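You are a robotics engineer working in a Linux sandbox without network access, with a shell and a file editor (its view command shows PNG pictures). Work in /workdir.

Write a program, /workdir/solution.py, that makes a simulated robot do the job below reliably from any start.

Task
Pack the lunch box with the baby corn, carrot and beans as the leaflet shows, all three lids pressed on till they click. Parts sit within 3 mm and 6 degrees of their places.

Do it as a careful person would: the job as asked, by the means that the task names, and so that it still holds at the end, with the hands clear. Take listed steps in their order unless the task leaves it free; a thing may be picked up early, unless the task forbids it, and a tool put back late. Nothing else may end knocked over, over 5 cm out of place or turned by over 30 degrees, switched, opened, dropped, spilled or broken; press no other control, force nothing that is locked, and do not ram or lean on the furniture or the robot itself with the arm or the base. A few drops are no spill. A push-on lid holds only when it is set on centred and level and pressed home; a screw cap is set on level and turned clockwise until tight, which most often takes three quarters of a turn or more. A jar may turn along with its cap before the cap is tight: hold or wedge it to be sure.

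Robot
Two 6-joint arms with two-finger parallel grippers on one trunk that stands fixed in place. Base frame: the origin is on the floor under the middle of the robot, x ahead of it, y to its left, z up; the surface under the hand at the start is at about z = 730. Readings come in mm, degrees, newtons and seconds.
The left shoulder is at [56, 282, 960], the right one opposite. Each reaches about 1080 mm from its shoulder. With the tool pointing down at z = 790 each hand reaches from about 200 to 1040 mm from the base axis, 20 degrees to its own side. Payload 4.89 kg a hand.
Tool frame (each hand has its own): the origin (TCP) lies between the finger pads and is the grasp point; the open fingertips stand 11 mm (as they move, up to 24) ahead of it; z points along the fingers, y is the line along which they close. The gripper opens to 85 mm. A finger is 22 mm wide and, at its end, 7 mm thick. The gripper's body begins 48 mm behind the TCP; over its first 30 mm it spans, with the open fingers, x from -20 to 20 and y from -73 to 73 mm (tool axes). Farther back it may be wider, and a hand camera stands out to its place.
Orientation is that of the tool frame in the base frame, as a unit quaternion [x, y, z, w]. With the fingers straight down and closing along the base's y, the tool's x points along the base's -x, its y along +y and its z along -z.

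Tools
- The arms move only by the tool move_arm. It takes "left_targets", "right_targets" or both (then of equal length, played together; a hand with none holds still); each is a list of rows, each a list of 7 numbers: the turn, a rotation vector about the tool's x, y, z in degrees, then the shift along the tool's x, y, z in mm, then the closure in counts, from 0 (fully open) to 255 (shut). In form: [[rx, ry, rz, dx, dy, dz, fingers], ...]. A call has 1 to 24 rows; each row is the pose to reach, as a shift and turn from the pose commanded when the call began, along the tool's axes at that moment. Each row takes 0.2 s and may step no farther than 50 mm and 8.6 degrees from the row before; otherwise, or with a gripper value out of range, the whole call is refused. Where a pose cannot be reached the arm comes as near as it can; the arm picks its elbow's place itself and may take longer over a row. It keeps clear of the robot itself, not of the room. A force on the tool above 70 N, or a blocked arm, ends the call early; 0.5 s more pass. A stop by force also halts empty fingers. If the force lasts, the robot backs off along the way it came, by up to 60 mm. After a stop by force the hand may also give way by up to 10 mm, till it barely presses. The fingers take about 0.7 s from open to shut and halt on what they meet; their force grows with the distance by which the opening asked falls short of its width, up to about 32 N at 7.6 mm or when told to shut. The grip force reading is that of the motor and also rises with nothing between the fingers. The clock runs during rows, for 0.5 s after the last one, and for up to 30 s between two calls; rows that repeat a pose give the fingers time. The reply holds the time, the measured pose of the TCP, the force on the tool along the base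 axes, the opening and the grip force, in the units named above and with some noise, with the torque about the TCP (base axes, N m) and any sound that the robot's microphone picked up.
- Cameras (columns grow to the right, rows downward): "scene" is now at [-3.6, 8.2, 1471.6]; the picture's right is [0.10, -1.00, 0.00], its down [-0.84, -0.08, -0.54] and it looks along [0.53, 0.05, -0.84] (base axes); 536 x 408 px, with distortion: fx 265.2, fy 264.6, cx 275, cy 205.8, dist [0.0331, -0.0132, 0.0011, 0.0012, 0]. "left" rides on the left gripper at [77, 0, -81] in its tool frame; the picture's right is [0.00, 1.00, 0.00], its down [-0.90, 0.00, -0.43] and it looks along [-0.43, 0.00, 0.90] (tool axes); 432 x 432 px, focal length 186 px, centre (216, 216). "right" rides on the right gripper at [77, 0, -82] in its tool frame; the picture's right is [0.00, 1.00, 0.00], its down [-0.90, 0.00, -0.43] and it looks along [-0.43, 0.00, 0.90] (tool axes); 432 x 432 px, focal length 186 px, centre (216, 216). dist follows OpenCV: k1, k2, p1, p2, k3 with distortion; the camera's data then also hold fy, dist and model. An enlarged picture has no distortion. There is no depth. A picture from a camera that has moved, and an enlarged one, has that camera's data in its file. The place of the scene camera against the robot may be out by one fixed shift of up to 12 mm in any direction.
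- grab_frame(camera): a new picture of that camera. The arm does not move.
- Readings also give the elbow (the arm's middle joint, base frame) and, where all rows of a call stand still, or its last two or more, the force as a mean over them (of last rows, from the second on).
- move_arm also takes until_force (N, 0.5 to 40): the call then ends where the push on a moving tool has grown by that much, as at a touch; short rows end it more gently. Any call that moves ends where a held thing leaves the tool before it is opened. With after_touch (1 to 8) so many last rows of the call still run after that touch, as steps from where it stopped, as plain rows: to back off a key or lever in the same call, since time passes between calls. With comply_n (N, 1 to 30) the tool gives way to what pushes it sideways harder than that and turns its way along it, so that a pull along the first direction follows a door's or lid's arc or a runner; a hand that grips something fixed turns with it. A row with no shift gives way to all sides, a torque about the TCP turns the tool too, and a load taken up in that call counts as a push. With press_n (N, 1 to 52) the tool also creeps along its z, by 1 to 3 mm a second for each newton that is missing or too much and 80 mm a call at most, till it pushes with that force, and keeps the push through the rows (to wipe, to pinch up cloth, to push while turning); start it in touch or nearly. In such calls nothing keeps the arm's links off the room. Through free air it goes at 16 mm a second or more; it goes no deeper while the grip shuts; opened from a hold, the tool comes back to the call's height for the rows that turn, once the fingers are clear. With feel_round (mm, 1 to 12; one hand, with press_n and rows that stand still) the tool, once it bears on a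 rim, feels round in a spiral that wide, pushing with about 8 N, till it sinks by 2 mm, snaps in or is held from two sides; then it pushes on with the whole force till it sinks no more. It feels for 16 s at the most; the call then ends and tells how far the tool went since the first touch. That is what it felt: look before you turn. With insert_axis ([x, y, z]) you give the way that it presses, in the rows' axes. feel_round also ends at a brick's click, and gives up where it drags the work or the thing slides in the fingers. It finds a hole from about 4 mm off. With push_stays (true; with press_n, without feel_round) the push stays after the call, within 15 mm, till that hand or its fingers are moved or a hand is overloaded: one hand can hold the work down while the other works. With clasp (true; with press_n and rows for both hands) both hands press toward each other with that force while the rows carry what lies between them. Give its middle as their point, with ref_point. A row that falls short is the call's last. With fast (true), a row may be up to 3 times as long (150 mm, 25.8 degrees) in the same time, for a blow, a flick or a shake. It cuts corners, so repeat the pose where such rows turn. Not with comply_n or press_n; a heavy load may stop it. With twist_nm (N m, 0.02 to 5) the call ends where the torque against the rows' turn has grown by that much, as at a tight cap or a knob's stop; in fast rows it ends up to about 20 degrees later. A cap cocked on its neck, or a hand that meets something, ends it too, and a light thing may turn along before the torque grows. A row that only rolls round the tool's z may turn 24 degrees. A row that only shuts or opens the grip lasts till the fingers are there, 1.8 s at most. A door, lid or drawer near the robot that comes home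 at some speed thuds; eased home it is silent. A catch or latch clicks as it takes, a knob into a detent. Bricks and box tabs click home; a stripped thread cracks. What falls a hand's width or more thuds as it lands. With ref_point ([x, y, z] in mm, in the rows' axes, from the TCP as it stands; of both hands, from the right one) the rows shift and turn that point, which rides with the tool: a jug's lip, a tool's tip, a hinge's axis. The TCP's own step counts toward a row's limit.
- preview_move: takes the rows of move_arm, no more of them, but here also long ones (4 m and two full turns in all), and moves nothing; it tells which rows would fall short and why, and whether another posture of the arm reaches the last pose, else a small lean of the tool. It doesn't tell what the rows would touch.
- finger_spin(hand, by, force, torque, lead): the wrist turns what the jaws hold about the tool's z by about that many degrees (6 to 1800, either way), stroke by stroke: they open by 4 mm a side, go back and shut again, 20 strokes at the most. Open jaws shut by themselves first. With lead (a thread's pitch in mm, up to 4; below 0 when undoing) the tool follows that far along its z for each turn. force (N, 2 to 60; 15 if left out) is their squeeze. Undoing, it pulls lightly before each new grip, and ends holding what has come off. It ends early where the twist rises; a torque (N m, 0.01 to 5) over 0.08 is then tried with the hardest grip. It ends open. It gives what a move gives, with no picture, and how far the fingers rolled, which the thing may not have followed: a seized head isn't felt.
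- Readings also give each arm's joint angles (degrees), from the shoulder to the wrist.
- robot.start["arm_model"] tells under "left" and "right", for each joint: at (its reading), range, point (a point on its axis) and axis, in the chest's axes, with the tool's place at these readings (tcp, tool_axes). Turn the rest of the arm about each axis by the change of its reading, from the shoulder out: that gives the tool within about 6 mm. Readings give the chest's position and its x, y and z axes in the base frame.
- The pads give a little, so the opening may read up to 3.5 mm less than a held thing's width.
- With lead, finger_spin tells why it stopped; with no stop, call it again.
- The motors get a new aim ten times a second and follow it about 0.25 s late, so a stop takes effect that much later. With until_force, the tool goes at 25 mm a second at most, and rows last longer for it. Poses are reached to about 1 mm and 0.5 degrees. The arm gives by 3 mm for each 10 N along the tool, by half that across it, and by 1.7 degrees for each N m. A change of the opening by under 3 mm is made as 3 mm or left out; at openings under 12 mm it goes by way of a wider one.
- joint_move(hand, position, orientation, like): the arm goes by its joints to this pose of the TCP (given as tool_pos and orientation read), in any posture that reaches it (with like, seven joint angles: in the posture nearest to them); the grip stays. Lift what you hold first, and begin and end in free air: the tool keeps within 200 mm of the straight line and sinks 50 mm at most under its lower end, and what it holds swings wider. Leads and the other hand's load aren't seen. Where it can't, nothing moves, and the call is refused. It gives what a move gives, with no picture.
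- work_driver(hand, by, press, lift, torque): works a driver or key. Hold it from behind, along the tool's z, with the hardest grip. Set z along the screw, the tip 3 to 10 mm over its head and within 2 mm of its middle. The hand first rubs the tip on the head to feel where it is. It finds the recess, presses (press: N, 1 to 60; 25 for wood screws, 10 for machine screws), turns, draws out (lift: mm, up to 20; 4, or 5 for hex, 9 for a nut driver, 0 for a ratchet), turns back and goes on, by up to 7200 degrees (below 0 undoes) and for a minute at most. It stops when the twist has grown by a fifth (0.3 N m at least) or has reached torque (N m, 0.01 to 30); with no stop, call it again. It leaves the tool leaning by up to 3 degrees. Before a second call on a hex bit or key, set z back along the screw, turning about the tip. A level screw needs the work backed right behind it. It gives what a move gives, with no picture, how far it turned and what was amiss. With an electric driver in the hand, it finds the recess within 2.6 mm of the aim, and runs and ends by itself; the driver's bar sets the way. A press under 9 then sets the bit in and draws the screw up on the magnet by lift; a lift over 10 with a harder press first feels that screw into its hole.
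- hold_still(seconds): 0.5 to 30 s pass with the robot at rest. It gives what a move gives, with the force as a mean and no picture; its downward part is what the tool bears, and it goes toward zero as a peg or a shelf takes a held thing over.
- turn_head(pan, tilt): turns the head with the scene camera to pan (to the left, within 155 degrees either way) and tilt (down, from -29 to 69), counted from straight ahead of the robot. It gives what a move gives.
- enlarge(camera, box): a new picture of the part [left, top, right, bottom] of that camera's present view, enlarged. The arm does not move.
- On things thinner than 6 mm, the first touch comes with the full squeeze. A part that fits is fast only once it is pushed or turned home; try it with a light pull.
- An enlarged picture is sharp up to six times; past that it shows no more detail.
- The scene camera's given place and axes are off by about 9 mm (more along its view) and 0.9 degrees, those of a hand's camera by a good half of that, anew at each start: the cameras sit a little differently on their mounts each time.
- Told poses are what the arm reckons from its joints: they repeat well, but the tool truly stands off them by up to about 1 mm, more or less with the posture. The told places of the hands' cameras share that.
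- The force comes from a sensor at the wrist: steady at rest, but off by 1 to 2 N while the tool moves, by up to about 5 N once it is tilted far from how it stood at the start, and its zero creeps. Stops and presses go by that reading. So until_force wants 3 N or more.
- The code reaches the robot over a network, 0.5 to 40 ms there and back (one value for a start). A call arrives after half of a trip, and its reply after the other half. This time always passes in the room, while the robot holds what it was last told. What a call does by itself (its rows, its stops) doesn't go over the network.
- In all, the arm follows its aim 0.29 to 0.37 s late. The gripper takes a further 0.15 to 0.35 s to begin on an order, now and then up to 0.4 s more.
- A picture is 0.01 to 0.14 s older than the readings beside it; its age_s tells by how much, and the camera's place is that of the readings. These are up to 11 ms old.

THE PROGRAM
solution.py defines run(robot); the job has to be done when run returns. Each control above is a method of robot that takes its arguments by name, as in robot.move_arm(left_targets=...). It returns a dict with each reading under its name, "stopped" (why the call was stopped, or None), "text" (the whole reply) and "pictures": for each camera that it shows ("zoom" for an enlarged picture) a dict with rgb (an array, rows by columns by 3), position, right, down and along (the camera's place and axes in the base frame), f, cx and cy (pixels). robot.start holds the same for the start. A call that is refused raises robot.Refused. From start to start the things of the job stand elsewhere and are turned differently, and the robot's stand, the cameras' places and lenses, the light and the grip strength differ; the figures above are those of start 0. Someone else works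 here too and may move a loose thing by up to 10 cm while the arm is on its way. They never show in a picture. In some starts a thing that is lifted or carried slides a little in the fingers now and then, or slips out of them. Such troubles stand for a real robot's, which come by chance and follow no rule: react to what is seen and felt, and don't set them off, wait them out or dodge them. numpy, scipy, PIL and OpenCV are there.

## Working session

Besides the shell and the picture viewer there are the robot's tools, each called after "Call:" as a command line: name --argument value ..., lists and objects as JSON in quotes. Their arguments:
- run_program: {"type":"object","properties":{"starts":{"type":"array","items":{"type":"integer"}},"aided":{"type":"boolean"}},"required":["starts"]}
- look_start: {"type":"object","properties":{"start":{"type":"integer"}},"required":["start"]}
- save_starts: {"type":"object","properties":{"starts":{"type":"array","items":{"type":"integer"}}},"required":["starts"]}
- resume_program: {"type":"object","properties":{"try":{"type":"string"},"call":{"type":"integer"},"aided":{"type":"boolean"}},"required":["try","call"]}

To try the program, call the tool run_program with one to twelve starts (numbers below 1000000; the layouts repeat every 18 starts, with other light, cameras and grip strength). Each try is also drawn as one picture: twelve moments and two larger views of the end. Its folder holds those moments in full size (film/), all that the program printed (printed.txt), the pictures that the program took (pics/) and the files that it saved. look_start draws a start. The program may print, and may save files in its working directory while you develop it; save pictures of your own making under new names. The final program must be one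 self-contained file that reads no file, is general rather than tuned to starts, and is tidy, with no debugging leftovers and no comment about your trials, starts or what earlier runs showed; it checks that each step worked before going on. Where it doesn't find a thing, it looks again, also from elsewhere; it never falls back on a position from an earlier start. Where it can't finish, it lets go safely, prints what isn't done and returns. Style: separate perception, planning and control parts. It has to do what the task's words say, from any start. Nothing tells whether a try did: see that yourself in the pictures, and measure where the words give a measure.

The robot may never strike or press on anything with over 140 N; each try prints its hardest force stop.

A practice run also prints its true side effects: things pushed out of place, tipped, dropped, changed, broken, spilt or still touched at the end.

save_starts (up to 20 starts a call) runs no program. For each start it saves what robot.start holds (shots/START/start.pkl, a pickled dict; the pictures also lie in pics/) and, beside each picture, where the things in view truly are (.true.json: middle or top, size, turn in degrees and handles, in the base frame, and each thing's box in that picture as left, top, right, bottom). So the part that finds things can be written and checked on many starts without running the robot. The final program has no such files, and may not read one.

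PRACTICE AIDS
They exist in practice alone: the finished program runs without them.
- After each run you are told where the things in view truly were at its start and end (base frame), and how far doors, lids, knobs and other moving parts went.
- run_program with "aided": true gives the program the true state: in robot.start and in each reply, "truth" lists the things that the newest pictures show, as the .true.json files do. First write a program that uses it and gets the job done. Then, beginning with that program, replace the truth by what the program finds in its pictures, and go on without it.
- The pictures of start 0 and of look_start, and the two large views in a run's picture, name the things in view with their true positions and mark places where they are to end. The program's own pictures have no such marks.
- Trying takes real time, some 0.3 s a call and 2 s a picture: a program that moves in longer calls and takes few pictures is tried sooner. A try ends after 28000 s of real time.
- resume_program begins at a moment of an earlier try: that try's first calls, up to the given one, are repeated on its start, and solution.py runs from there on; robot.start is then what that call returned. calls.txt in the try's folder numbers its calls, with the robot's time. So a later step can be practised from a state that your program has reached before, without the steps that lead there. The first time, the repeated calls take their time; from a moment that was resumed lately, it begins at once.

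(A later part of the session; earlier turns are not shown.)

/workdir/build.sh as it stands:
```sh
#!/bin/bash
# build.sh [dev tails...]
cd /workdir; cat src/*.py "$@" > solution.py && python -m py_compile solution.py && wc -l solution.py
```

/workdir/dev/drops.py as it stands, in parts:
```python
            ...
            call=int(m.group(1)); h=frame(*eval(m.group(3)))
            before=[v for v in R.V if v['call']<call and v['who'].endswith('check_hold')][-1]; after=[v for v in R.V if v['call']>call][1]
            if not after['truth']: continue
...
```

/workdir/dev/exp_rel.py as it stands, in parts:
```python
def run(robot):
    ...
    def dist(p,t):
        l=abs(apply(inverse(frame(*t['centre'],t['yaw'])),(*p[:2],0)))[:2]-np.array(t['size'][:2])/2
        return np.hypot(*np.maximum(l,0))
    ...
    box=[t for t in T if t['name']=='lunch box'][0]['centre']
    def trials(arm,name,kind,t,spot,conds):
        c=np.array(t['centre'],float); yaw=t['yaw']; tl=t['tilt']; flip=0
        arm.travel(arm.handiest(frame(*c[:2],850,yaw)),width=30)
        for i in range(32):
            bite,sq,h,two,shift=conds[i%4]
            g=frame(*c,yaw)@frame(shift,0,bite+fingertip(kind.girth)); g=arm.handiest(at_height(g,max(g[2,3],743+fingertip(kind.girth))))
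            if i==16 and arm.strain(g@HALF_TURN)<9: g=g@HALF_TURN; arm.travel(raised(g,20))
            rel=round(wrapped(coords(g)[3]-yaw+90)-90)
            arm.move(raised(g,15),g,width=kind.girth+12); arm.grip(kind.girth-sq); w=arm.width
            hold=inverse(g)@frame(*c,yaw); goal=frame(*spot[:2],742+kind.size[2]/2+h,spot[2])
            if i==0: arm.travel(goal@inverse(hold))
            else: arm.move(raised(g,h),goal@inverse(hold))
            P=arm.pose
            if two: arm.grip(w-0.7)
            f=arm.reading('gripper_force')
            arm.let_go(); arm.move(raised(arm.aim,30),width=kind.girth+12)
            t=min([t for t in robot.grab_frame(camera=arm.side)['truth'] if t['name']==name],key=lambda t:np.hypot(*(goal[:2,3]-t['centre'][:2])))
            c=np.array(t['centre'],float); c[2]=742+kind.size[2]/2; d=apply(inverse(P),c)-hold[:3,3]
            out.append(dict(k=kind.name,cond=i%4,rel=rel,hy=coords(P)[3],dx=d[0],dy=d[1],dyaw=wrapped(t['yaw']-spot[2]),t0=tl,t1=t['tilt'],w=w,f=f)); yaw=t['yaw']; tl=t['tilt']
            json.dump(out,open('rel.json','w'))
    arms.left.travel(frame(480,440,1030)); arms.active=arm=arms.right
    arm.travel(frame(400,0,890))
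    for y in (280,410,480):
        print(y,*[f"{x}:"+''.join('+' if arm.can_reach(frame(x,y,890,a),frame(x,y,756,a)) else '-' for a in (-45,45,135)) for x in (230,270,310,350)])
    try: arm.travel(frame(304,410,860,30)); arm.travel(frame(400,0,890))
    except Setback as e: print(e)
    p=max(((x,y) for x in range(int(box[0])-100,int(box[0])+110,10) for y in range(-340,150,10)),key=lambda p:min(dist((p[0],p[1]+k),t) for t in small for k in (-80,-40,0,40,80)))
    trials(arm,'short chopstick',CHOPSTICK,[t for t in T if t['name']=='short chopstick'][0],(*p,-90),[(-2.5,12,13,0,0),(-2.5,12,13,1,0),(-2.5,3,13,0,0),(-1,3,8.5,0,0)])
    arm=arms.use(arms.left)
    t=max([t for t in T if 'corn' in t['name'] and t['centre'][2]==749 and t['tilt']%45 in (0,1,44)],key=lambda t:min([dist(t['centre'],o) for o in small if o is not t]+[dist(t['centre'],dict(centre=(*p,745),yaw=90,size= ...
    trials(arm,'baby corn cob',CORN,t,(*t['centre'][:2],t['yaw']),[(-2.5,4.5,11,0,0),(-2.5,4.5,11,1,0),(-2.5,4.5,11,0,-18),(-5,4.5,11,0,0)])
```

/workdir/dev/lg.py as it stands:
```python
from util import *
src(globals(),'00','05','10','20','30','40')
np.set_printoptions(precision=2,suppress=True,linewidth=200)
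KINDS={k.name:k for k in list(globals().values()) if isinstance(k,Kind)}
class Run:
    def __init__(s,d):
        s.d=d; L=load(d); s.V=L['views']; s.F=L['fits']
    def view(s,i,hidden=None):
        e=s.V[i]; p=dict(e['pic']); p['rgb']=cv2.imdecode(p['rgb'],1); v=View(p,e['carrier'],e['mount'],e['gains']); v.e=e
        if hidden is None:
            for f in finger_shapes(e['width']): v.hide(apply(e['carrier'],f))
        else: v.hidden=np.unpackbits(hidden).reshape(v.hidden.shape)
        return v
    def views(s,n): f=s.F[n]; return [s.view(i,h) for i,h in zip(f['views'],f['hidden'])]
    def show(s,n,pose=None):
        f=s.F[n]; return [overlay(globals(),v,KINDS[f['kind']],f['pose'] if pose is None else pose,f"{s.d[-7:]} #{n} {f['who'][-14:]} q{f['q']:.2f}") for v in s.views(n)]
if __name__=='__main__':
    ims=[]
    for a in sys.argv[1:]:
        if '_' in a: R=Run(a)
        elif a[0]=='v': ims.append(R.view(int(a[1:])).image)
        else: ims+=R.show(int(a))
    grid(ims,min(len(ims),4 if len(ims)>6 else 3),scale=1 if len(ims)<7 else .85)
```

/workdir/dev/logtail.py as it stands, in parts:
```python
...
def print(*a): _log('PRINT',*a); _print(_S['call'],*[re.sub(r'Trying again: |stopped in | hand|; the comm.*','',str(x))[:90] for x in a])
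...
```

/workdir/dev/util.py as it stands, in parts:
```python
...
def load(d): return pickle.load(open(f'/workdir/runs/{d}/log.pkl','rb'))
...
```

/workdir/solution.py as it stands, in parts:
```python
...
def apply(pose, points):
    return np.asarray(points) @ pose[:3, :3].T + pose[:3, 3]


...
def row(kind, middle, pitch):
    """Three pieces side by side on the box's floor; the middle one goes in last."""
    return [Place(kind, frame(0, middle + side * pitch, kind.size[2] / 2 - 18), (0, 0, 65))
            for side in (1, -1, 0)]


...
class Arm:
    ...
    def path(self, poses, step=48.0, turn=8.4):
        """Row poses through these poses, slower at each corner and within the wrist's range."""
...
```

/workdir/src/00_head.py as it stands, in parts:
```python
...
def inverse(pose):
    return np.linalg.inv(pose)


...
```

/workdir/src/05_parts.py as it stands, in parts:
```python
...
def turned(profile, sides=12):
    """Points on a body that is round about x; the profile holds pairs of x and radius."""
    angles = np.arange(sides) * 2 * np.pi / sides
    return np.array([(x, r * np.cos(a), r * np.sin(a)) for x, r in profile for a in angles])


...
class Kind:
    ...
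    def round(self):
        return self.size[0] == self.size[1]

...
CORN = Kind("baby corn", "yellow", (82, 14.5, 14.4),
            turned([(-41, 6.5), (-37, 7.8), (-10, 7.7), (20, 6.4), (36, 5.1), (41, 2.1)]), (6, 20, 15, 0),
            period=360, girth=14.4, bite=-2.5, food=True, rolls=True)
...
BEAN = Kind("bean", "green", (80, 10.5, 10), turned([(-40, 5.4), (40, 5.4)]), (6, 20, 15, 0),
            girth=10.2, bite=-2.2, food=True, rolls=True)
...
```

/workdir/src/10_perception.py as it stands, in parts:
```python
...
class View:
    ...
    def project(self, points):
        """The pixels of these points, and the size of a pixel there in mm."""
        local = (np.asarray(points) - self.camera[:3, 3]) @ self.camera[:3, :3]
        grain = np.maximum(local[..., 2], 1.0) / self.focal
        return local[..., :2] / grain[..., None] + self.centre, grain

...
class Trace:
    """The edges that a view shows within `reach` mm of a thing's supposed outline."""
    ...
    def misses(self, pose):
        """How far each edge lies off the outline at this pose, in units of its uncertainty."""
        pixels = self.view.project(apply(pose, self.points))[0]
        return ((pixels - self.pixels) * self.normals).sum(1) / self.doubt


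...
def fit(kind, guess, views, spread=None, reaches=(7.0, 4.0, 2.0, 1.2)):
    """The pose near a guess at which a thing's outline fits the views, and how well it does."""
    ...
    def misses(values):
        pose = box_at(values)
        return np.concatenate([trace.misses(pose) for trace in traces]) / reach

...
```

Call:
run_program --starts '[1,4,11,12]' --aided true

```text
start 1: the program crashed; ended at 0 s after 0 calls; force stops 0; side effects: none; picture: runs/028_start1/film.png
truly, at the start (base frame, mm): divider middle [647.0, 5.0, 757.0], turned 0.0 degrees; divider middle [647.0, -145.0, 757.0], turned 0.0 degrees; baby corn cob middle [727.0, 203.0, 748.0], turned -138.0 degrees; carrot baton middle [733.0, 304.0, 745.0], turned 133.0 degrees; trimmed bean middle [435.0, 232.0, 747.0], turned 112.0 degrees; baby corn cob middle [723.0, -33.0, 749.0], turned 54.0 degrees; carrot baton middle [410.0, 42.0, 748.0], turned -40.0 degrees; trimmed bean middle [366.0, 197.0, 735.0], turned -104.0 degrees; baby corn cob middle [627.0, 147.0, 749.0], turned 69.0 degrees; carrot baton middle [400.0, -96.0, 748.0], turned 44.0 degrees; trimmed bean middle [583.0, 347.0, 743.0], turned -105.0 degrees; sauce pot middle [707.0, -190.0, 753.0], turned 43.0 degrees; short chopstick middle [415.0, -345.0, 754.0], turned -90.0 degrees; short chopstick middle [455.0, -345.0, 754.0], turned -90.0 degrees; sauce pot lid middle [503.0, -320.0, 748.0], turned -90.0 degrees; lunch box lid middle [663.0, -345.0, 752.0], turned -90.0 degrees
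truly, at the end (base frame, mm): divider middle [647.0, 5.0, 757.0], turned 0.0 degrees; divider middle [647.0, -145.0, 757.0], turned 0.0 degrees; baby corn cob middle [727.0, 203.0, 748.0], turned -138.0 degrees; carrot baton middle [733.0, 304.0, 745.0], turned 133.0 degrees; trimmed bean middle [435.0, 232.0, 747.0], turned 112.0 degrees; baby corn cob middle [723.0, -33.0, 749.0], turned 54.0 degrees; carrot baton middle [410.0, 42.0, 748.0], turned -40.0 degrees; trimmed bean middle [366.0, 197.0, 735.0], turned -104.0 degrees; baby corn cob middle [627.0, 147.0, 749.0], turned 69.0 degrees; carrot baton middle [400.0, -96.0, 748.0], turned 44.0 degrees; trimmed bean middle [583.0, 347.0, 743.0], turned -105.0 degrees; sauce pot middle [707.0, -190.0, 753.0], turned 43.0 degrees; short chopstick middle [415.0, -345.0, 754.0], turned -90.0 degrees; short chopstick middle [455.0, -345.0, 754.0], turned -90.0 degrees; sauce pot lid middle [503.0, -320.0, 748.0], turned -90.0 degrees; lunch box lid middle [663.0, -345.0, 752.0], turned -90.0 degrees
Traceback (most recent call last):
  File "solution.py", line 1510, in run
    box=[t for t in T if t['name']=='lunch box'][0]['centre']
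        ~~~~~~~~~~~~~~~~~~~~~~~~~~~~~~~~~~~~~~~~^^^
IndexError: list index out of range

start 4: the program crashed; ended at 0 s after 0 calls; force stops 0; side effects: none; picture: runs/028_start4/film.png
truly, at the start (base frame, mm): divider middle [547.0, 55.0, 757.0], turned 0.0 degrees; divider middle [547.0, -95.0, 757.0], turned 0.0 degrees; baby corn cob middle [537.0, 362.0, 749.0], turned 106.0 degrees; carrot baton middle [604.0, 278.0, 748.0], turned -98.0 degrees; trimmed bean middle [430.0, 394.0, 744.0], turned 96.0 degrees; baby corn cob middle [352.0, 213.0, 749.0], turned 59.0 degrees; carrot baton middle [553.0, 199.0, 748.0], turned -118.0 degrees; trimmed bean middle [630.0, 381.0, 735.0], turned -88.0 degrees; baby corn cob middle [289.0, -46.0, 749.0], turned 82.0 degrees; carrot baton middle [636.0, 135.0, 744.0], turned -116.0 degrees; trimmed bean middle [331.0, 349.0, 747.0], turned -29.0 degrees; sauce pot middle [329.0, -138.0, 753.0], turned -84.0 degrees; short chopstick middle [315.0, -295.0, 754.0], turned -90.0 degrees; short chopstick middle [355.0, -295.0, 754.0], turned -90.0 degrees; sauce pot lid middle [403.0, -270.0, 748.0], turned -90.0 degrees; lunch box lid middle [588.0, -378.0, 752.0], turned -113.0 degrees
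truly, at the end (base frame, mm): divider middle [547.0, 55.0, 757.0], turned 0.0 degrees; divider middle [547.0, -95.0, 757.0], turned 0.0 degrees; baby corn cob middle [537.0, 362.0, 749.0], turned 106.0 degrees; carrot baton middle [604.0, 278.0, 748.0], turned -98.0 degrees; trimmed bean middle [430.0, 394.0, 744.0], turned 96.0 degrees; baby corn cob middle [352.0, 213.0, 749.0], turned 59.0 degrees; carrot baton middle [553.0, 199.0, 748.0], turned -118.0 degrees; trimmed bean middle [630.0, 381.0, 735.0], turned -88.0 degrees; baby corn cob middle [289.0, -46.0, 749.0], turned 82.0 degrees; carrot baton middle [636.0, 135.0, 744.0], turned -116.0 degrees; trimmed bean middle [331.0, 349.0, 747.0], turned -29.0 degrees; sauce pot middle [329.0, -138.0, 753.0], turned -84.0 degrees; short chopstick middle [315.0, -295.0, 754.0], turned -90.0 degrees; short chopstick middle [355.0, -295.0, 754.0], turned -90.0 degrees; sauce pot lid middle [403.0, -270.0, 748.0], turned -90.0 degrees; lunch box lid middle [588.0, -378.0, 752.0], turned -113.0 degrees
Traceback (most recent call last):
  File "solution.py", line 1510, in run
    box=[t for t in T if t['name']=='lunch box'][0]['centre']
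        ~~~~~~~~~~~~~~~~~~~~~~~~~~~~~~~~~~~~~~~~^^^
IndexError: list index out of range

start 11: the program crashed; ended at 0 s after 0 calls; force stops 0; side effects: none; picture: runs/028_start11/film.png
truly, at the start (base frame, mm): divider middle [697.0, 105.0, 757.0], turned 0.0 degrees; divider middle [697.0, -45.0, 757.0], turned 0.0 degrees; baby corn cob middle [527.0, 405.0, 749.0], turned 175.0 degrees; carrot baton middle [474.0, 195.0, 748.0], turned 136.0 degrees; trimmed bean middle [714.0, 327.0, 747.0], turned -176.0 degrees; baby corn cob middle [764.0, 278.0, 749.0], turned 26.0 degrees; carrot baton middle [655.0, 252.0, 748.0], turned -120.0 degrees; trimmed bean middle [413.0, 298.0, 735.0], turned 107.0 degrees; baby corn cob middle [717.0, 446.0, 737.0], turned -165.0 degrees; carrot baton middle [559.0, 442.0, 736.0], turned 4.0 degrees; trimmed bean middle [438.0, 10.0, 747.0], turned 28.0 degrees; sauce pot middle [790.0, 36.0, 748.0], turned 99.0 degrees; short chopstick middle [465.0, -245.0, 754.0], turned -90.0 degrees; short chopstick middle [505.0, -245.0, 754.0], turned -90.0 degrees; sauce pot lid middle [548.0, -267.0, 748.0], turned 79.0 degrees; lunch box lid middle [713.0, -245.0, 752.0], turned -90.0 degrees
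truly, at the end (base frame, mm): divider middle [697.0, 105.0, 757.0], turned 0.0 degrees; divider middle [697.0, -45.0, 757.0], turned 0.0 degrees; baby corn cob middle [527.0, 405.0, 749.0], turned 175.0 degrees; carrot baton middle [474.0, 195.0, 748.0], turned 136.0 degrees; trimmed bean middle [714.0, 327.0, 747.0], turned -176.0 degrees; baby corn cob middle [764.0, 278.0, 749.0], turned 26.0 degrees; carrot baton middle [655.0, 252.0, 748.0], turned -120.0 degrees; trimmed bean middle [413.0, 298.0, 735.0], turned 107.0 degrees; baby corn cob middle [717.0, 446.0, 737.0], turned -165.0 degrees; carrot baton middle [559.0, 442.0, 736.0], turned 4.0 degrees; trimmed bean middle [438.0, 10.0, 747.0], turned 28.0 degrees; sauce pot middle [790.0, 36.0, 748.0], turned 99.0 degrees; short chopstick middle [465.0, -245.0, 754.0], turned -90.0 degrees; short chopstick middle [505.0, -245.0, 754.0], turned -90.0 degrees; sauce pot lid middle [548.0, -267.0, 748.0], turned 79.0 degrees; lunch box lid middle [713.0, -245.0, 752.0], turned -90.0 degrees
Traceback (most recent call last):
  File "solution.py", line 1510, in run
    box=[t for t in T if t['name']=='lunch box'][0]['centre']
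        ~~~~~~~~~~~~~~~~~~~~~~~~~~~~~~~~~~~~~~~~^^^
IndexError: list index out of range

start 12: the program crashed; ended at 0 s after 0 calls; force stops 0; side effects: none; picture: runs/028_start12/film.png
truly, at the start (base frame, mm): divider middle [747.0, 105.0, 757.0], turned 0.0 degrees; divider middle [747.0, -45.0, 757.0], turned 0.0 degrees; baby corn cob middle [730.0, 356.0, 749.0], turned -79.0 degrees; carrot baton middle [468.0, 412.0, 736.0], turned 80.0 degrees; trimmed bean middle [796.0, 216.0, 747.0], turned -7.0 degrees; baby corn cob middle [767.0, 478.0, 737.0], turned 150.0 degrees; carrot baton middle [551.0, 446.0, 736.0], turned 3.0 degrees; trimmed bean middle [563.0, 342.0, 747.0], turned 112.0 degrees; baby corn cob middle [676.0, 454.0, 743.0], turned 103.0 degrees; carrot baton middle [559.0, 224.0, 748.0], turned 37.0 degrees; trimmed bean middle [812.0, 157.0, 747.0], turned -11.0 degrees; sauce pot middle [508.0, -5.0, 753.0], turned -15.0 degrees; short chopstick middle [515.0, -245.0, 754.0], turned -90.0 degrees; short chopstick middle [555.0, -245.0, 754.0], turned -90.0 degrees; sauce pot lid middle [601.0, -313.0, 748.0], turned 5.0 degrees; lunch box lid middle [776.0, -311.0, 752.0], turned -92.0 degrees
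truly, at the end (base frame, mm): divider middle [747.0, 105.0, 757.0], turned 0.0 degrees; divider middle [747.0, -45.0, 757.0], turned 0.0 degrees; baby corn cob middle [730.0, 356.0, 749.0], turned -79.0 degrees; carrot baton middle [468.0, 412.0, 736.0], turned 80.0 degrees; trimmed bean middle [796.0, 216.0, 747.0], turned -7.0 degrees; baby corn cob middle [767.0, 478.0, 737.0], turned 150.0 degrees; carrot baton middle [551.0, 446.0, 736.0], turned 3.0 degrees; trimmed bean middle [563.0, 342.0, 747.0], turned 112.0 degrees; baby corn cob middle [676.0, 454.0, 743.0], turned 103.0 degrees; carrot baton middle [559.0, 224.0, 748.0], turned 37.0 degrees; trimmed bean middle [812.0, 157.0, 747.0], turned -11.0 degrees; sauce pot middle [508.0, -5.0, 753.0], turned -15.0 degrees; short chopstick middle [515.0, -245.0, 754.0], turned -90.0 degrees; short chopstick middle [555.0, -245.0, 754.0], turned -90.0 degrees; sauce pot lid middle [601.0, -313.0, 748.0], turned 5.0 degrees; lunch box lid middle [776.0, -311.0, 752.0], turned -92.0 degrees
Traceback (most recent call last):
  File "solution.py", line 1510, in run
    box=[t for t in T if t['name']=='lunch box'][0]['centre']
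        ~~~~~~~~~~~~~~~~~~~~~~~~~~~~~~~~~~~~~~~~^^^
IndexError: list index out of range
```

```bash
cd /workdir; python - <<'E'
import sys; sys.path.insert(0,'dev'); from ed import *
f='dev/exp_rel.py'
sub(f,"""    box=[t for t in T if t['name']=='lunch box'][0]['centre']
""","""    box=np.mean([t['centre'] for t in T if t['name']=='divider'],0)-(124,0,0); small.append(dict(centre=box,yaw=0,size=(150,250)))
""")
sub(f,"for y in range(-340,150,10))","for y in range(int(box[1])-60,int(box[1])+260,10))")
sub(f,"range(int(box[0])-100,int(box[0])+110,10)","range(int(box[0])-100,int(box[0])+180,10)")
sub(f,"key=lambda t:min([dist(t['centre'],o)","key=lambda t:min([398-abs(t['centre'][1]-box[1]),188-abs(t['centre'][0]-box[0]-35)]+[dist(t['centre'],o)")
E
./build.sh dev/exp_rel.py; cat > dev/mock.py <<'E'
"""a robot that only follows its orders, to catch slips of the pen"""
import pickle,json,glob,numpy as np,runpy,sys
from scipy.spatial.transform import Rotation as Ro
class Mock:
    class Refused(Exception): pass
    def __init__(s,n):
        s.start=pickle.load(open(f'/workdir/shots/{n}/start.pkl','rb')); j=json.load(open(glob.glob(f'/workdir/shots/{n}/pics/*scene.true.json')[0]))
        s.start['truth']=j if isinstance(j,list) else j['things']; s.r=dict(s.start,stopped=None,text='every row is in reach')
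    def move_arm(s,**k):
        h='left' if 'left_targets' in k else 'right'; row=k[h+'_targets'][-1]; r=s.r=dict(s.r); R=Ro.from_quat(r[h+'_orientation'])
        r[h+'_tool_pos']=list(r[h+'_tool_pos']+R.apply(row[3:6])); r[h+'_orientation']=list((R*Ro.from_rotvec(row[:3],degrees=True)).as_quat()); r[h+'_gripper_width']=85.2*(1-row[6]/255); return r
    def __getattr__(s,n): return lambda **k:s.r
for n in sys.argv[1:]: runpy.run_path('/workdir/solution.py')['run'](Mock(n))
E
cd tmp; sed -i 's/^    def trials(arm,name,kind,t,spot,conds):/&\n        print(name,spot,box)/' ../solution.py; python ../dev/mock.py 1 4 11 12 | grep -v "^[24]"
```

```text
1541 solution.py
short chopstick (503, 180, -90) [523. -70. 757.]
baby corn cob (627.0, 147.0, 69.0) [523. -70. 757.]
short chopstick (453, 230, -90) [423. -20. 757.]
baby corn cob (352.0, 213.0, 59.0) [423. -20. 757.]
short chopstick (593, 280, -90) [573.  30. 757.]
baby corn cob (764.0, 278.0, 26.0) [573.  30. 757.]
short chopstick (643, 280, -90) [623.  30. 757.]
baby corn cob (730.0, 356.0, -79.0) [623.  30. 757.]
```

Call:
run_program --starts '[1,4,11,12]' --aided true

```text
start 1: the program crashed; ended at 74 s after 88 calls; force stops 0; side effects: none; picture: runs/029_start1/film.png
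truly, at the start (base frame, mm): divider middle [647.0, 5.0, 757.0], turned 0.0 degrees; divider middle [647.0, -145.0, 757.0], turned 0.0 degrees; baby corn cob middle [727.0, 203.0, 748.0], turned -138.0 degrees; carrot baton middle [733.0, 304.0, 745.0], turned 133.0 degrees; trimmed bean middle [435.0, 232.0, 747.0], turned 112.0 degrees; baby corn cob middle [723.0, -33.0, 749.0], turned 54.0 degrees; carrot baton middle [410.0, 42.0, 748.0], turned -40.0 degrees; trimmed bean middle [366.0, 197.0, 735.0], turned -104.0 degrees; baby corn cob middle [627.0, 147.0, 749.0], turned 69.0 degrees; carrot baton middle [400.0, -96.0, 748.0], turned 44.0 degrees; trimmed bean middle [583.0, 347.0, 743.0], turned -105.0 degrees; sauce pot middle [707.0, -190.0, 753.0], turned 43.0 degrees; short chopstick middle [415.0, -345.0, 754.0], turned -90.0 degrees; short chopstick middle [455.0, -345.0, 754.0], turned -90.0 degrees; sauce pot lid middle [503.0, -320.0, 748.0], turned -90.0 degrees; lunch box lid middle [663.0, -345.0, 752.0], turned -90.0 degrees
truly, at the end (base frame, mm): divider middle [647.0, 5.0, 757.0], turned 0.0 degrees; divider middle [647.0, -145.0, 757.0], turned 0.0 degrees; baby corn cob middle [727.0, 203.0, 748.0], turned -138.0 degrees; carrot baton middle [733.0, 304.0, 745.0], turned 133.0 degrees; trimmed bean middle [435.0, 232.0, 747.0], turned 112.0 degrees; baby corn cob middle [723.0, -33.0, 749.0], turned 54.0 degrees; carrot baton middle [410.0, 42.0, 748.0], turned -40.0 degrees; trimmed bean middle [366.0, 197.0, 735.0], turned -104.0 degrees; baby corn cob middle [627.0, 147.0, 749.0], turned 69.0 degrees; carrot baton middle [400.0, -96.0, 748.0], turned 44.0 degrees; trimmed bean middle [583.0, 347.0, 743.0], turned -105.0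 degrees; sauce pot middle [707.0, -190.0, 753.0], turned 43.0 degrees; short chopstick middle [505.0, 181.0, 746.0], turned -90.0 degrees; short chopstick middle [455.0, -345.0, 754.0], turned -90.0 degrees; sauce pot lid middle [503.0, -320.0, 748.0], turned -90.0 degrees; lunch box lid middle [663.0, -345.0, 752.0], turned -90.0 degrees
280 230:--- 270:+++ 310:+++ 350:+++
410 230:--- 270:--- 310:+++ 350:---
480 230:--- 270:--- 310:--- 350:---
short chopstick (503, 180, -90) [523. -70. 757.]
Traceback (most recent call last):
  File "solution.py", line 1539, in run
    trials(arm,'short chopstick',CHOPSTICK,[t for t in T if t['name']=='short chopstick'][0],(*p,-90),[(-2.5,12,13,0,0),(-2.5,12,13,1,0),(-2.5,3,13,0,0),(-1,3,8.5,0,0)])
    ~~~~~~^^^^^^^^^^^^^^^^^^^^^^^^^^^^^^^^^^^^^^^^^^^^^^^^^^^^^^^^^^^^^^^^^^^^^^^^^^^^^^^^^^^^^^^^^^^^^^^^^^^^^^^^^^^^^^^^^^^^^^^^^^^^^^^^^^^^^^^^^^^^^^^^^^^^^^^^^^^^^^^
  File "solution.py", line 1523, in trials
    else: arm.move(raised(g,h),goal@inverse(hold))
          ~~~~~~~~^^^^^^^^^^^^^^^^^^^^^^^^^^^^^^^^
  File "solution.py", line 950, in move
    self.play(self.path(poses, step) + [poses[-1]])
    ~~~~~~~~~^^^^^^^^^^^^^^^^^^^^^^^^^^^^^^^^^^^^^^
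  File "solution.py", line 943, in play
    raise Setback(stop or f"the {self.side} hand cannot reach there")
<run_path>.Setback: stopped in row 3 (right hand): the held thing left the tool; the commanded pose is now the measured one

start 4: the program crashed; ended at 72 s after 88 calls; force stops 0; side effects: none; picture: runs/029_start4/film.png
truly, at the start (base frame, mm): divider middle [547.0, 55.0, 757.0], turned 0.0 degrees; divider middle [547.0, -95.0, 757.0], turned 0.0 degrees; baby corn cob middle [537.0, 362.0, 749.0], turned 106.0 degrees; carrot baton middle [604.0, 278.0, 748.0], turned -98.0 degrees; trimmed bean middle [430.0, 394.0, 744.0], turned 96.0 degrees; baby corn cob middle [352.0, 213.0, 749.0], turned 59.0 degrees; carrot baton middle [553.0, 199.0, 748.0], turned -118.0 degrees; trimmed bean middle [630.0, 381.0, 735.0], turned -88.0 degrees; baby corn cob middle [289.0, -46.0, 749.0], turned 82.0 degrees; carrot baton middle [636.0, 135.0, 744.0], turned -116.0 degrees; trimmed bean middle [331.0, 349.0, 747.0], turned -29.0 degrees; sauce pot middle [329.0, -138.0, 753.0], turned -84.0 degrees; short chopstick middle [315.0, -295.0, 754.0], turned -90.0 degrees; short chopstick middle [355.0, -295.0, 754.0], turned -90.0 degrees; sauce pot lid middle [403.0, -270.0, 748.0], turned -90.0 degrees; lunch box lid middle [588.0, -378.0, 752.0], turned -113.0 degrees
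truly, at the end (base frame, mm): divider middle [547.0, 55.0, 757.0], turned 0.0 degrees; divider middle [547.0, -95.0, 757.0], turned 0.0 degrees; baby corn cob middle [537.0, 362.0, 749.0], turned 106.0 degrees; carrot baton middle [604.0, 278.0, 748.0], turned -98.0 degrees; trimmed bean middle [430.0, 394.0, 744.0], turned 96.0 degrees; baby corn cob middle [352.0, 213.0, 749.0], turned 59.0 degrees; carrot baton middle [553.0, 199.0, 748.0], turned -118.0 degrees; trimmed bean middle [630.0, 381.0, 735.0], turned -88.0 degrees; baby corn cob middle [289.0, -46.0, 749.0], turned 82.0 degrees; carrot baton middle [636.0, 135.0, 744.0], turned -116.0 degrees; trimmed bean middle [331.0, 349.0, 747.0], turned -29.0 degrees; short chopstick middle [456.0, 230.0, 746.0], turned -90.0 degrees; long walnut board middle [453.0, -20.0, 742.0], turned -90.0 degrees; lunch box middle [423.0, -20.0, 764.0], turned -90.0 degrees; lunch box leaflet middle [809.0, -11.0, 863.0], turned -80.0 degrees
280 230:--- 270:+++ 310:+++ 350:+++
410 230:--- 270:--- 310:+++ 350:---
480 230:--- 270:--- 310:--- 350:---
short chopstick (453, 230, -90) [423. -20. 757.]
Traceback (most recent call last):
  File "solution.py", line 1539, in run
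    trials(arm,'short chopstick',CHOPSTICK,[t for t in T if t['name']=='short chopstick'][0],(*p,-90),[(-2.5,12,13,0,0),(-2.5,12,13,1,0),(-2.5,3,13,0,0),(-1,3,8.5,0,0)])
    ~~~~~~^^^^^^^^^^^^^^^^^^^^^^^^^^^^^^^^^^^^^^^^^^^^^^^^^^^^^^^^^^^^^^^^^^^^^^^^^^^^^^^^^^^^^^^^^^^^^^^^^^^^^^^^^^^^^^^^^^^^^^^^^^^^^^^^^^^^^^^^^^^^^^^^^^^^^^^^^^^^^^^
  File "solution.py", line 1523, in trials
    else: arm.move(raised(g,h),goal@inverse(hold))
          ~~~~~~~~^^^^^^^^^^^^^^^^^^^^^^^^^^^^^^^^
  File "solution.py", line 950, in move
    self.play(self.path(poses, step) + [poses[-1]])
    ~~~~~~~~~^^^^^^^^^^^^^^^^^^^^^^^^^^^^^^^^^^^^^^
  File "solution.py", line 943, in play
    raise Setback(stop or f"the {self.side} hand cannot reach there")
<run_path>.Setback: stopped in row 3 (right hand): the held thing left the tool; the commanded pose is now the measured one

start 11: the program ran to its end; ended at 520 s after 447 calls; force stops 0; side effects: none; picture: runs/029_start11/film.png
truly, at the start (base frame, mm): divider middle [697.0, 105.0, 757.0], turned 0.0 degrees; divider middle [697.0, -45.0, 757.0], turned 0.0 degrees; baby corn cob middle [527.0, 405.0, 749.0], turned 175.0 degrees; carrot baton middle [474.0, 195.0, 748.0], turned 136.0 degrees; trimmed bean middle [714.0, 327.0, 747.0], turned -176.0 degrees; baby corn cob middle [764.0, 278.0, 749.0], turned 26.0 degrees; carrot baton middle [655.0, 252.0, 748.0], turned -120.0 degrees; trimmed bean middle [413.0, 298.0, 735.0], turned 107.0 degrees; baby corn cob middle [717.0, 446.0, 737.0], turned -165.0 degrees; carrot baton middle [559.0, 442.0, 736.0], turned 4.0 degrees; trimmed bean middle [438.0, 10.0, 747.0], turned 28.0 degrees; sauce pot middle [790.0, 36.0, 748.0], turned 99.0 degrees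; short chopstick middle [465.0, -245.0, 754.0], turned -90.0 degrees; short chopstick middle [505.0, -245.0, 754.0], turned -90.0 degrees; sauce pot lid middle [548.0, -267.0, 748.0], turned 79.0 degrees; lunch box lid middle [713.0, -245.0, 752.0], turned -90.0 degrees
truly, at the end (base frame, mm): divider middle [697.0, 105.0, 757.0], turned 0.0 degrees; divider middle [697.0, -45.0, 757.0], turned 0.0 degrees; baby corn cob middle [527.0, 405.0, 749.0], turned 175.0 degrees; carrot baton middle [474.0, 195.0, 748.0], turned 136.0 degrees; trimmed bean middle [714.0, 327.0, 747.0], turned -176.0 degrees; baby corn cob middle [764.0, 277.0, 749.0], turned 26.0 degrees; carrot baton middle [655.0, 252.0, 748.0], turned -120.0 degrees; trimmed bean middle [413.0, 298.0, 735.0], turned 107.0 degrees; baby corn cob middle [717.0, 446.0, 737.0], turned -165.0 degrees; carrot baton middle [559.0, 442.0, 736.0], turned 4.0 degrees; trimmed bean middle [438.0, 10.0, 747.0], turned 28.0 degrees; sauce pot middle [790.0, 36.0, 748.0], turned 99.0 degrees; short chopstick middle [593.0, 280.0, 746.0], turned -90.0 degrees; short chopstick middle [505.0, -245.0, 754.0], turned -90.0 degrees; sauce pot lid middle [548.0, -267.0, 748.0], turned 79.0 degrees; lunch box lid middle [713.0, -245.0, 752.0], turned -90.0 degrees
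280 230:--- 270:+++ 310:+++ 350:+++
410 230:--- 270:--- 310:+++ 350:---
480 230:--- 270:--- 310:--- 350:---
short chopstick (593, 280, -90) [573.  30. 757.]
baby corn cob (764.0, 278.0, 26.0) [573.  30. 757.]

start 12: the program crashed; ended at 100 s after 112 calls; force stops 0; side effects: lb stick0 is still touched; picture: runs/029_start12/film.png
truly, at the start (base frame, mm): divider middle [747.0, 105.0, 757.0], turned 0.0 degrees; divider middle [747.0, -45.0, 757.0], turned 0.0 degrees; baby corn cob middle [730.0, 356.0, 749.0], turned -79.0 degrees; carrot baton middle [468.0, 412.0, 736.0], turned 80.0 degrees; trimmed bean middle [796.0, 216.0, 747.0], turned -7.0 degrees; baby corn cob middle [767.0, 478.0, 737.0], turned 150.0 degrees; carrot baton middle [551.0, 446.0, 736.0], turned 3.0 degrees; trimmed bean middle [563.0, 342.0, 747.0], turned 112.0 degrees; baby corn cob middle [676.0, 454.0, 743.0], turned 103.0 degrees; carrot baton middle [559.0, 224.0, 748.0], turned 37.0 degrees; trimmed bean middle [812.0, 157.0, 747.0], turned -11.0 degrees; sauce pot middle [508.0, -5.0, 753.0], turned -15.0 degrees; short chopstick middle [515.0, -245.0, 754.0], turned -90.0 degrees; short chopstick middle [555.0, -245.0, 754.0], turned -90.0 degrees; sauce pot lid middle [601.0, -313.0, 748.0], turned 5.0 degrees; lunch box lid middle [776.0, -311.0, 752.0], turned -92.0 degrees
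truly, at the end (base frame, mm): divider middle [747.0, 105.0, 757.0], turned 0.0 degrees; divider middle [747.0, -45.0, 757.0], turned 0.0 degrees; baby corn cob middle [730.0, 356.0, 749.0], turned -79.0 degrees; carrot baton middle [468.0, 412.0, 736.0], turned 80.0 degrees; trimmed bean middle [796.0, 216.0, 747.0], turned -7.0 degrees; baby corn cob middle [767.0, 478.0, 737.0], turned 150.0 degrees; carrot baton middle [551.0, 446.0, 736.0], turned 3.0 degrees; trimmed bean middle [563.0, 342.0, 747.0], turned 112.0 degrees; baby corn cob middle [676.0, 454.0, 743.0], turned 103.0 degrees; carrot baton middle [559.0, 224.0, 748.0], turned 37.0 degrees; trimmed bean middle [812.0, 157.0, 747.0], turned -11.0 degrees; sauce pot middle [508.0, -5.0, 753.0], turned -15.0 degrees; short chopstick middle [640.0, 280.0, 745.0], turned -90.0 degrees; sauce pot lid middle [601.0, -313.0, 748.0], turned 5.0 degrees; lunch box lid middle [776.0, -311.0, 752.0], turned -92.0 degrees; chopstick cover middle [656.0, -245.0, 749.0], turned -90.0 degrees
280 230:--- 270:+++ 310:+++ 350:+++
410 230:--- 270:--- 310:+++ 350:---
480 230:--- 270:--- 310:--- 350:---
short chopstick (643, 280, -90) [623.  30. 757.]
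Traceback (most recent call last):
  File "solution.py", line 1539, in run
    trials(arm,'short chopstick',CHOPSTICK,[t for t in T if t['name']=='short chopstick'][0],(*p,-90),[(-2.5,12,13,0,0),(-2.5,12,13,1,0),(-2.5,3,13,0,0),(-1,3,8.5,0,0)])
    ~~~~~~^^^^^^^^^^^^^^^^^^^^^^^^^^^^^^^^^^^^^^^^^^^^^^^^^^^^^^^^^^^^^^^^^^^^^^^^^^^^^^^^^^^^^^^^^^^^^^^^^^^^^^^^^^^^^^^^^^^^^^^^^^^^^^^^^^^^^^^^^^^^^^^^^^^^^^^^^^^^^^^
  File "solution.py", line 1520, in trials
    arm.move(raised(g,15),g,width=kind.girth+12); arm.grip(kind.girth-sq); w=arm.width
                                                  ~~~~~~~~^^^^^^^^^^^^^^^
  File "solution.py", line 962, in grip
    self.play([self.aim])
    ~~~~~~~~~^^^^^^^^^^^^
  File "solution.py", line 943, in play
    raise Setback(stop or f"the {self.side} hand cannot reach there")
<run_path>.Setback: stopped in row 1 (right hand): the held thing left the tool; the commanded pose is now the measured one
```

```bash
cd /workdir; cat > dev/rel.py <<'E'
import json,glob,sys
D=[]
for f in sorted(glob.glob(f'runs/{sys.argv[1]}*/rel.json')): D+=json.load(open(f))
for k in ('chopstick','baby corn'):
    for c in range(6):
        S=[d for d in D if d['k']==k and d['cond']==c]
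        if S: print(k,c,'w',S[0]['w'],'f',S[0]['f'],' '.join(f"{'F' if abs(d['rel'])>90 else ''}{d['dy']:.1f}/{d['t0']}>{d['t1']}" for d in S))
E
python dev/rel.py 029
```

```text
chopstick 0 w 6.4 f 32.1 0.6/0>0 0.1/0>0 0.1/0>0 -0.2/0>0 -0.3/0>0 0.2/0>0 F0.2/0>0 F0.3/0>0 F-0.3/0>0 F-0.1/0>0 -1.3/0>0 -1.9/45>0 -0.9/0>0 1.0/0>0 0.4/0>0
chopstick 1 w 6.4 f 0.1 0.0/0>0 -0.1/0>0 0.0/0>0 -0.1/0>0 0.1/0>0 -0.1/0>0 F-0.3/0>0 F0.1/0>0 F0.6/0>0 F-0.2/0>0 -1.0/0>0 -0.4/0>0 -0.9/0>0 0.9/0>0 0.7/0>0
chopstick 2 w 6.4 f 31.3 -0.8/0>0 0.1/0>0 0.1/0>0 -0.0/0>0 -0.9/0>0 -0.2/0>0 F0.5/0>0 F0.1/0>0 F0.4/0>0 F1.0/0>0 -1.4/0>0 -1.2/0>0 -0.4/0>0 0.6/0>0 1.1/0>0
chopstick 3 w 6.4 f 31.5 0.6/0>0 -0.2/0>0 -0.1/0>0 0.0/0>0 0.0/0>0 F-0.3/0>0 F-0.0/0>0 F0.3/0>0 F0.2/0>0 1.9/0>45 -1.1/0>0 2.5/0>0
baby corn 0 w 14.4 f 13.5 -12.4/1>90 1.5/44>44 -0.9/90>90 -0.8/90>90 F1.1/90>90 F0.0/44>44 F-0.4/90>90 F1.4/179>179
baby corn 1 w 13.7 f 10.2 1.9/90>90 17.2/44>90 0.1/90>90 0.5/90>90 F0.1/90>90 F6.7/44>1 F7.3/90>136 F-1.0/179>179
baby corn 2 w 14.4 f 12.8 -5.9/90>136 0.9/90>90 1.3/90>90 -1.3/90>90 F-0.8/90>90 F5.7/1>44 F5.8/136>179 F12.6/179>90
baby corn 3 w 14.1 f 13.2 5.4/136>44 -0.3/90>90 -0.7/90>90 -0.3/90>90 F6.5/90>44 F-1.3/44>90 F6.1/179>179 F0.3/90>90
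```

```bash
cd /workdir; grep -E "ROW (baby corn|bean)|RELEASE" runs/026_start6/log.txt | grep -v "RELEASE" | python -c "
import sys,re
for l in sys.stdin:
    m=re.match(r'\[(\d+).*ROW (\D+) v\d+ (\[\[.*?\]\]) true (\[.*\)\])(.*)',l); t=eval(m.group(4))
    print(m.group(1),m.group(2)[-4:],str([e[1:] for e in eval(m.group(3))]).replace(' ',''),'T',str(sorted([(a[1],a[2],c) for a,b,c in t],reverse=True)).replace(' ','').replace('.0,',','),m.group(5)[:5])
" | sed 's/-0\.2,/,/g' | cut -c1-150
```

```text
135 corn [[-13.6,-0.1]] T [(3.9,,1)]  PUSH
147 corn [[-0.4,-1.7]] T [(17,,1)]  PUSH
160 corn [[-0.5,-1.7]] T [(16.9,,1)]  PUSH
174 corn [[-0.4,-1.6]] T [(17.1,,1)]  PUSH
185 corn [[-0.4,-1.7]] T [(17,,1)]  PUSH
197 corn [[-0.4,-1.8]] T [(17,,1)] 
218 corn [[-0.4,-1.5],[13.9,-0.8]] T [(17.3,,1),(-2.7,,44)]  PUSH
229 corn [[-0.3,-1.5],[8.3,0.1]] T [(17.1,,1),(-8.9,,1)]  PUSH
245 corn [[-0.4,-1.7],[-0.0,1.2]] T [(17.3,,1),(-16.7,,1)]  PUSH
258 corn [[-0.4,-1.7],[-0.0,1.3]] T [(17.2,,1),(-16.8,,1)] 
279 corn [[-0.9,-3.7],[-0.3,2.4],[2.3,-0.3]] T [(16.3,,1),(2.3,,44),(-17.7,,1)] 
451 bean [[-3.6,0.3]] T [(9.5,-1,179)]  PUSH
468 bean [[-1.0,0.3]] T [(11.2,-1,179)] 
607 bean [[-0.9,0.3],[6.7,-0.0]] T [(11.8,-1,179),(-6.2,0,90)]  PUSH
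620 bean [[-0.9,0.2],[6.6,-0.1]] T [(11.8,-1,179),(-7.2,0,90)]  PUSH
633 bean [[-0.9,0.5],[6.4,-0.1]] T [(11.7,-1,179),(-7.3,0,90)]  PUSH
645 bean [[-0.9,0.3],[6.3,-0.1]] T [(12,-1,179),(-7,0,90)]  PUSH
659 bean [[-0.9,0.2],[-1.6,-0.0]] T [(12.2,-1,179),(-14.8,-1,0)] 
681 bean [[-1.0,0.3],[-3.6,0.9],[0.0,-0.2]] T [(11.5,-1,179),(-0.5,0,0),(-15.5,-1,0)]  ROLL
694 bean [[0.3,0.0],[-3.6,-0.1],[4.3,0.9]] T [(13.4,-1,179),(3.4,0,45),(-15.6,-1,0)]  ROLL
706 bean [[0.7,0.6],[-3.7,0.6],[0.3,0.5]] T [(13.7,-1,179),(-0.3,0,0),(-15.3,-1,0)]  ROLL
717 bean [[0.4,-0.3],[-3.7,-0.3],[4.2,0.8]] T [(13.8,-1,179),(3.8,0,45),(-15.2,-1,0)]  ROLL
730 bean [[0.7,0.4],[-3.7,0.5],[0.2,0.5]] T [(12.8,-1,179),(,0,0),(-15.2,-1,0)]  ROLL
742 bean [[0.4,-0.1],[-3.6,0.9],[4.3,1.1]] T [(12.8,-1,179),(3.8,0,45),(-15.2,-1,0)]  ROLL
753 bean [[0.9,0.7],[-3.9,0.1],[0.1,1.2]] T [(12.9,-1,179),(-0.1,0,0),(-15.1,-1,0)]  ROLL
764 bean [[0.5,0.2],[-3.4,0.7],[4.4,1.1]] T [(13.9,-1,179),(3.9,0,45),(-15.1,-1,0)]  ROLL
777 bean [[0.9,0.9],[-3.6,0.9],[0.3,0.6]] T [(14,-1,179),(0,0,0),(-15,-1,0)]  ROLL
786 bean [[1.2,1.6],[-3.6,0.8],[4.1,0.7]] T [(13.9,-1,179),(3.9,0,45),(-15.1,-1,0)]  ROLL
798 bean [[1.0,0.7],[-3.6,0.7],[0.3,0.7]] T [(13.9,-1,179),(-0.1,0,0),(-15.1,-1,0)]  ROLL
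810 bean [[1.0,1.1],[-3.4,0.8],[4.2,0.5]] T [(14,-1,179),(4,0,45),(-15,-1,0)]  ROLL
881 corn [[-0.0,-3.9],[0.1,2.2],[2.6,-0.4]] T [(17.7,,1),(2.7,,44),(-17.3,,1)]  ROLL
895 corn [[-0.3,-3.8],[-0.3,2.5],[-3.1,0.4]] T [(17.7,,1),(-3.3,,90),(-17.3,,1)]  ROLL
911 corn [[0.0,-3.8],[0.1,2.2],[2.8,0.1]] T [(17.8,,1),(3.8,,44),(-17.2,,1)]  ROLL
923 corn [[,-3.8],[,2.5],[-2.9,0.7]] T [(17.7,,1),(-2.3,,90),(-17.3,,1)]  ROLL
937 corn [[0.0,-3.7],[0.1,2.4],[2.6,-0.4]] T [(17.8,,1),(2.8,,44),(-17.2,,1)]  ROLL
948 corn [[-0.3,-3.8],[-0.3,2.9],[-3.1,0.2]] T [(17.7,,1),(-3.3,,90),(-17.3,,1)]  ROLL
960 corn [[0.0,-3.6],[0.0,2.7],[3.0,0.5]] T [(17.4,,1),(3.4,,44),(-17.6,,1)]  ROLL
973 corn [[,-3.7],[,3.0],[-2.5,1.3]] T [(16.9,,1),(-2.1,,90),(-17.1,,1)]  ROLL
984 corn [[0.4,-3.4],[0.1,2.7],[3.4,1.0]] T [(17.8,,2),(3.8,,44),(-17.2,,1)]  ROLL
995 corn [[-0.0,-3.3],[,3.2],[-2.3,1.7]] T [(17.7,,1),(-2.3,,90),(-17.3,,1)] 
1001 bean [[1.1,0.8],[-1.7,0.1],[0.4,0.8]] T [(14.4,-1,179),(0.4,0,0),(-14.6,-1,0)] 
```

```bash
cd /workdir; grep -l "drag (" runs/*/printed.txt; grep -hE "drag \(|corn" $(grep -l "drag (" runs/*/printed.txt | tail -1) | cut -c1-130 | head -16; cd dev; python - <<'E'
from lg import *
import dataclasses,glob
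rows={}
for d in ('026_start1','026_start6','026_start3','026_start12'):
    R=Run(d); seen=set()
    for n,f in enumerate(R.F):
        if f['kind']!='bean' or tuple(f['views']) in seen: continue
        w='hold' if 'check_hold' in f['who'] else 'insp' if f['who'].endswith('inspect') else None
        if not w or len(rows.get((d,w),[]))>3: continue
        seen.add(tuple(f['views'])); V=R.views(n); row=[]
        for r in (5.4,5.1,4.8):
            k=dataclasses.replace(BEAN,shape=turned([(-40,r),(40,r)]))
            if w=='hold': row+=[fit(k,f['guess'],V,(3,.5,0,.5,0,0))[1],fit(k,f['guess'],V,(8,.5,5,.5,12,0))[1]]
            else: p,q=fit(k,f['pose'],V); row+=[q,p[2,3]-f['truth']['centre'][2]]
        rows.setdefault((d,w),[]).append(row+[f['truth']['tilt']])
for k,v in rows.items():
    if k[1]=='hold':
        for r in v: print(k,np.array(r))
    else: print(k,np.mean(v,0))
E
```

```text
runs/019_start11/printed.txt
   corn [573.0, 102.0, 753.0] 8.0 179 [[573.0, 70.0, 761.0]]
drag (0, 0, -8, 90, 36, 0.5) [568.2 101.4 782.9  90.2] [-0.2, -0.7, 3.2] 36.9
   corn [573.0, 102.0, 753.0] 8.0 179 [[573.0, 70.0, 761.0]]
drag (0, 5, 0, 90, 36, 0.5) [567.8 106.2 784.   90.2] [-1.3, -0.8, 3.5] 36.9
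   corn [573.0, 102.0, 753.0] 8.0 179 [[573.0, 70.0, 761.0]]
drag (0, -5, 0, 90, 36, 1.5) [568.9  97.7 784.2  90.2] [-0.5, 1.2, 6.7] 36.9
   corn [573.0, 101.0, 753.0] 8.0 179 [[573.0, 70.0, 761.0]]
drag (4, 0, 0, 90, 36, 0.5) [571.3 100.9 783.   90.2] [-2.1, -0.3, 3.4] 36.9
   corn [573.0, 101.0, 753.0] 8.0 179 [[573.0, 70.0, 761.0]]
drag (-4, 0, 0, 0, 0, 0.5) [5.648e+02 1.008e+02 7.841e+02 3.000e-01] [2.0, 0.6, 2.8] 0.0
   corn [573.0, 101.0, 753.0] 8.0 179 [[573.0, 70.0, 761.0]]
drag (0, 3, 0, 0, 0, 0.5) [5.680e+02 1.037e+02 7.845e+02 3.000e-01] [-1.0, -0.7, 3.3] 0.0
   corn [573.0, 102.0, 753.0] 8.0 179 [[573.0, 70.0, 761.0]]
drag (0, -3, 0, 0, 0, 0.0) [5.685e+02 9.900e+01 7.838e+02 3.000e-01] [-0.1, 0.3, 0.3] 0.0
   corn [573.0, 102.0, 753.0] 8.0 179 [[573.0, 70.0, 761.0]]
   corn [572.0, 109.0, 753.0] 11.0 136 [[573.0, 70.0, 761.0]]
('026_start1', 'insp') [ 0.96 -0.06  0.99  0.38  0.9   0.8  90.  ]
('026_start1', 'hold') [ 0.53  0.97  0.79  1.    0.84  1.   90.  ]
('026_start1', 'hold') [ 0.59  0.97  0.79  1.    0.84  1.   90.  ]
('026_start1', 'hold') [ 0.56  0.95  0.77  1.    0.84  1.   91.  ]
('026_start1', 'hold') [ 0.59  0.97  0.79  1.    0.84  1.   91.  ]
('026_start6', 'insp') [ 1.   -0.23  0.92  0.34  0.76  1.16 42.25]
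('026_start6', 'hold') [ 0.67  0.95  0.7   1.    0.95  1.   41.  ]
('026_start6', 'hold') [ 0.68  1.    0.97  1.    1.    1.   41.  ]
('026_start6', 'hold') [0.56 0.85 0.59 1.   1.   1.   1.  ]
('026_start6', 'hold') [ 0.46  0.7   0.4   0.95  0.86  1.   91.  ]
('026_start3', 'insp') [0.97 0.09 0.86 0.69 0.64 1.65 4.33]
('026_start3', 'hold') [0.8 1.  1.  1.  1.  1.  0. ]
('026_start3', 'hold') [0.89 0.98 0.95 1.   0.93 1.   0.  ]
('026_start3', 'hold') [0.79 0.81 0.88 0.86 0.88 0.88 2.  ]
('026_start12', 'insp') [ 0.94 -0.51  0.79  0.23  0.62  1.3   0.  ]
('026_start12', 'hold') [0.73 1.   1.   1.   1.   1.   0.  ]
('026_start12', 'hold') [1. 1. 1. 1. 1. 1. 1.]
('026_start12', 'hold') [1.   1.   1.   1.   0.98 0.98 0.  ]
('026_start12', 'hold') [0.73 0.85 0.72 0.71 0.71 0.76 1.  ]
```

```bash
cd /workdir/dev; cat > p10.py <<'E'
from lg import *
import glob,collections
M=collections.defaultdict(list); X=collections.defaultdict(list)
for d in sorted(glob.glob('../runs/026_*')):
    R=Run(d.split('/')[-1]); seen=set(); cnt=collections.Counter()
    for n,f in enumerate(R.F):
        k=KINDS[f['kind']]
        if not k.food or tuple(f['views']) in seen or not f['truth']: continue
        w='hold' if 'check_hold' in f['who'] else 'insp' if f['who'].endswith('inspect') else None
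        if not w or np.linalg.norm(f['pose'][:3,3]-f['truth']['centre'])>6: continue
        seen.add(tuple(f['views'])); cnt[k,w]+=1
        if cnt[k,w]>4: continue
        sg=1 if k is CORN else np.sign(f['pose'][:3,0]@R.V[f['views'][-1]]['carrier'][:3,0])
        X[k.name,w].append([-sg*apply(inverse(f[p]),f['truth']['centre'])[0] for p in('guess','pose')])
        for v in R.views(n):
            t=Trace(v,k,f['pose'],2.0); g=v.project(apply(f['pose'],t.points))[1]; mm=t.misses(f['pose'])*t.doubt*g
            for x,m in zip(t.points[:,0]*sg,mm): M[k.name,w,int(np.clip(round(x/11.2),-4,4))].append(m)
for k,w in X:
    x=np.array(X[k,w]); print(k,w,len(x),'xerr prior/post mean',x.mean(0),'sd',x.std(0),'model-edge',np.array([np.median(M[k,w,b] or [np.nan]) for b in range(-4,5)]))
E
python p10.py
```

```text
baby corn insp 27 xerr prior/post mean [-0.36 -0.05] sd [1.59 0.38] model-edge [-0.04 -0.17 -0.16 -0.06 -0.12 -0.12 -0.04 -0.18  0.18]
baby corn hold 25 xerr prior/post mean [-0.02 -0.28] sd [0.64 0.43] model-edge [-0.03 -0.02 -0.05 -0.01   nan  0.13  0.11 -0.07 -0.01]
carrot insp 24 xerr prior/post mean [-0.14  0.06] sd [0.9  0.39] model-edge [  nan  0.01 -0.02 -0.03 -0.04 -0.04 -0.04  0.01   nan]
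carrot hold 21 xerr prior/post mean [-0.02 -0.44] sd [0.46 0.43] model-edge [  nan -0.04 -0.14 -0.25   nan   nan   nan -0.2    nan]
bean insp 25 xerr prior/post mean [-0.62 -0.17] sd [0.59 0.39] model-edge [-0.05  0.    0.01  0.04  0.01  0.1   0.07  0.11 -0.02]
bean hold 23 xerr prior/post mean [-0.08 -0.2 ] sd [0.46 0.39] model-edge [ 0.05  0.59  0.63  0.44 -0.1    nan   nan  0.18  0.03]
```

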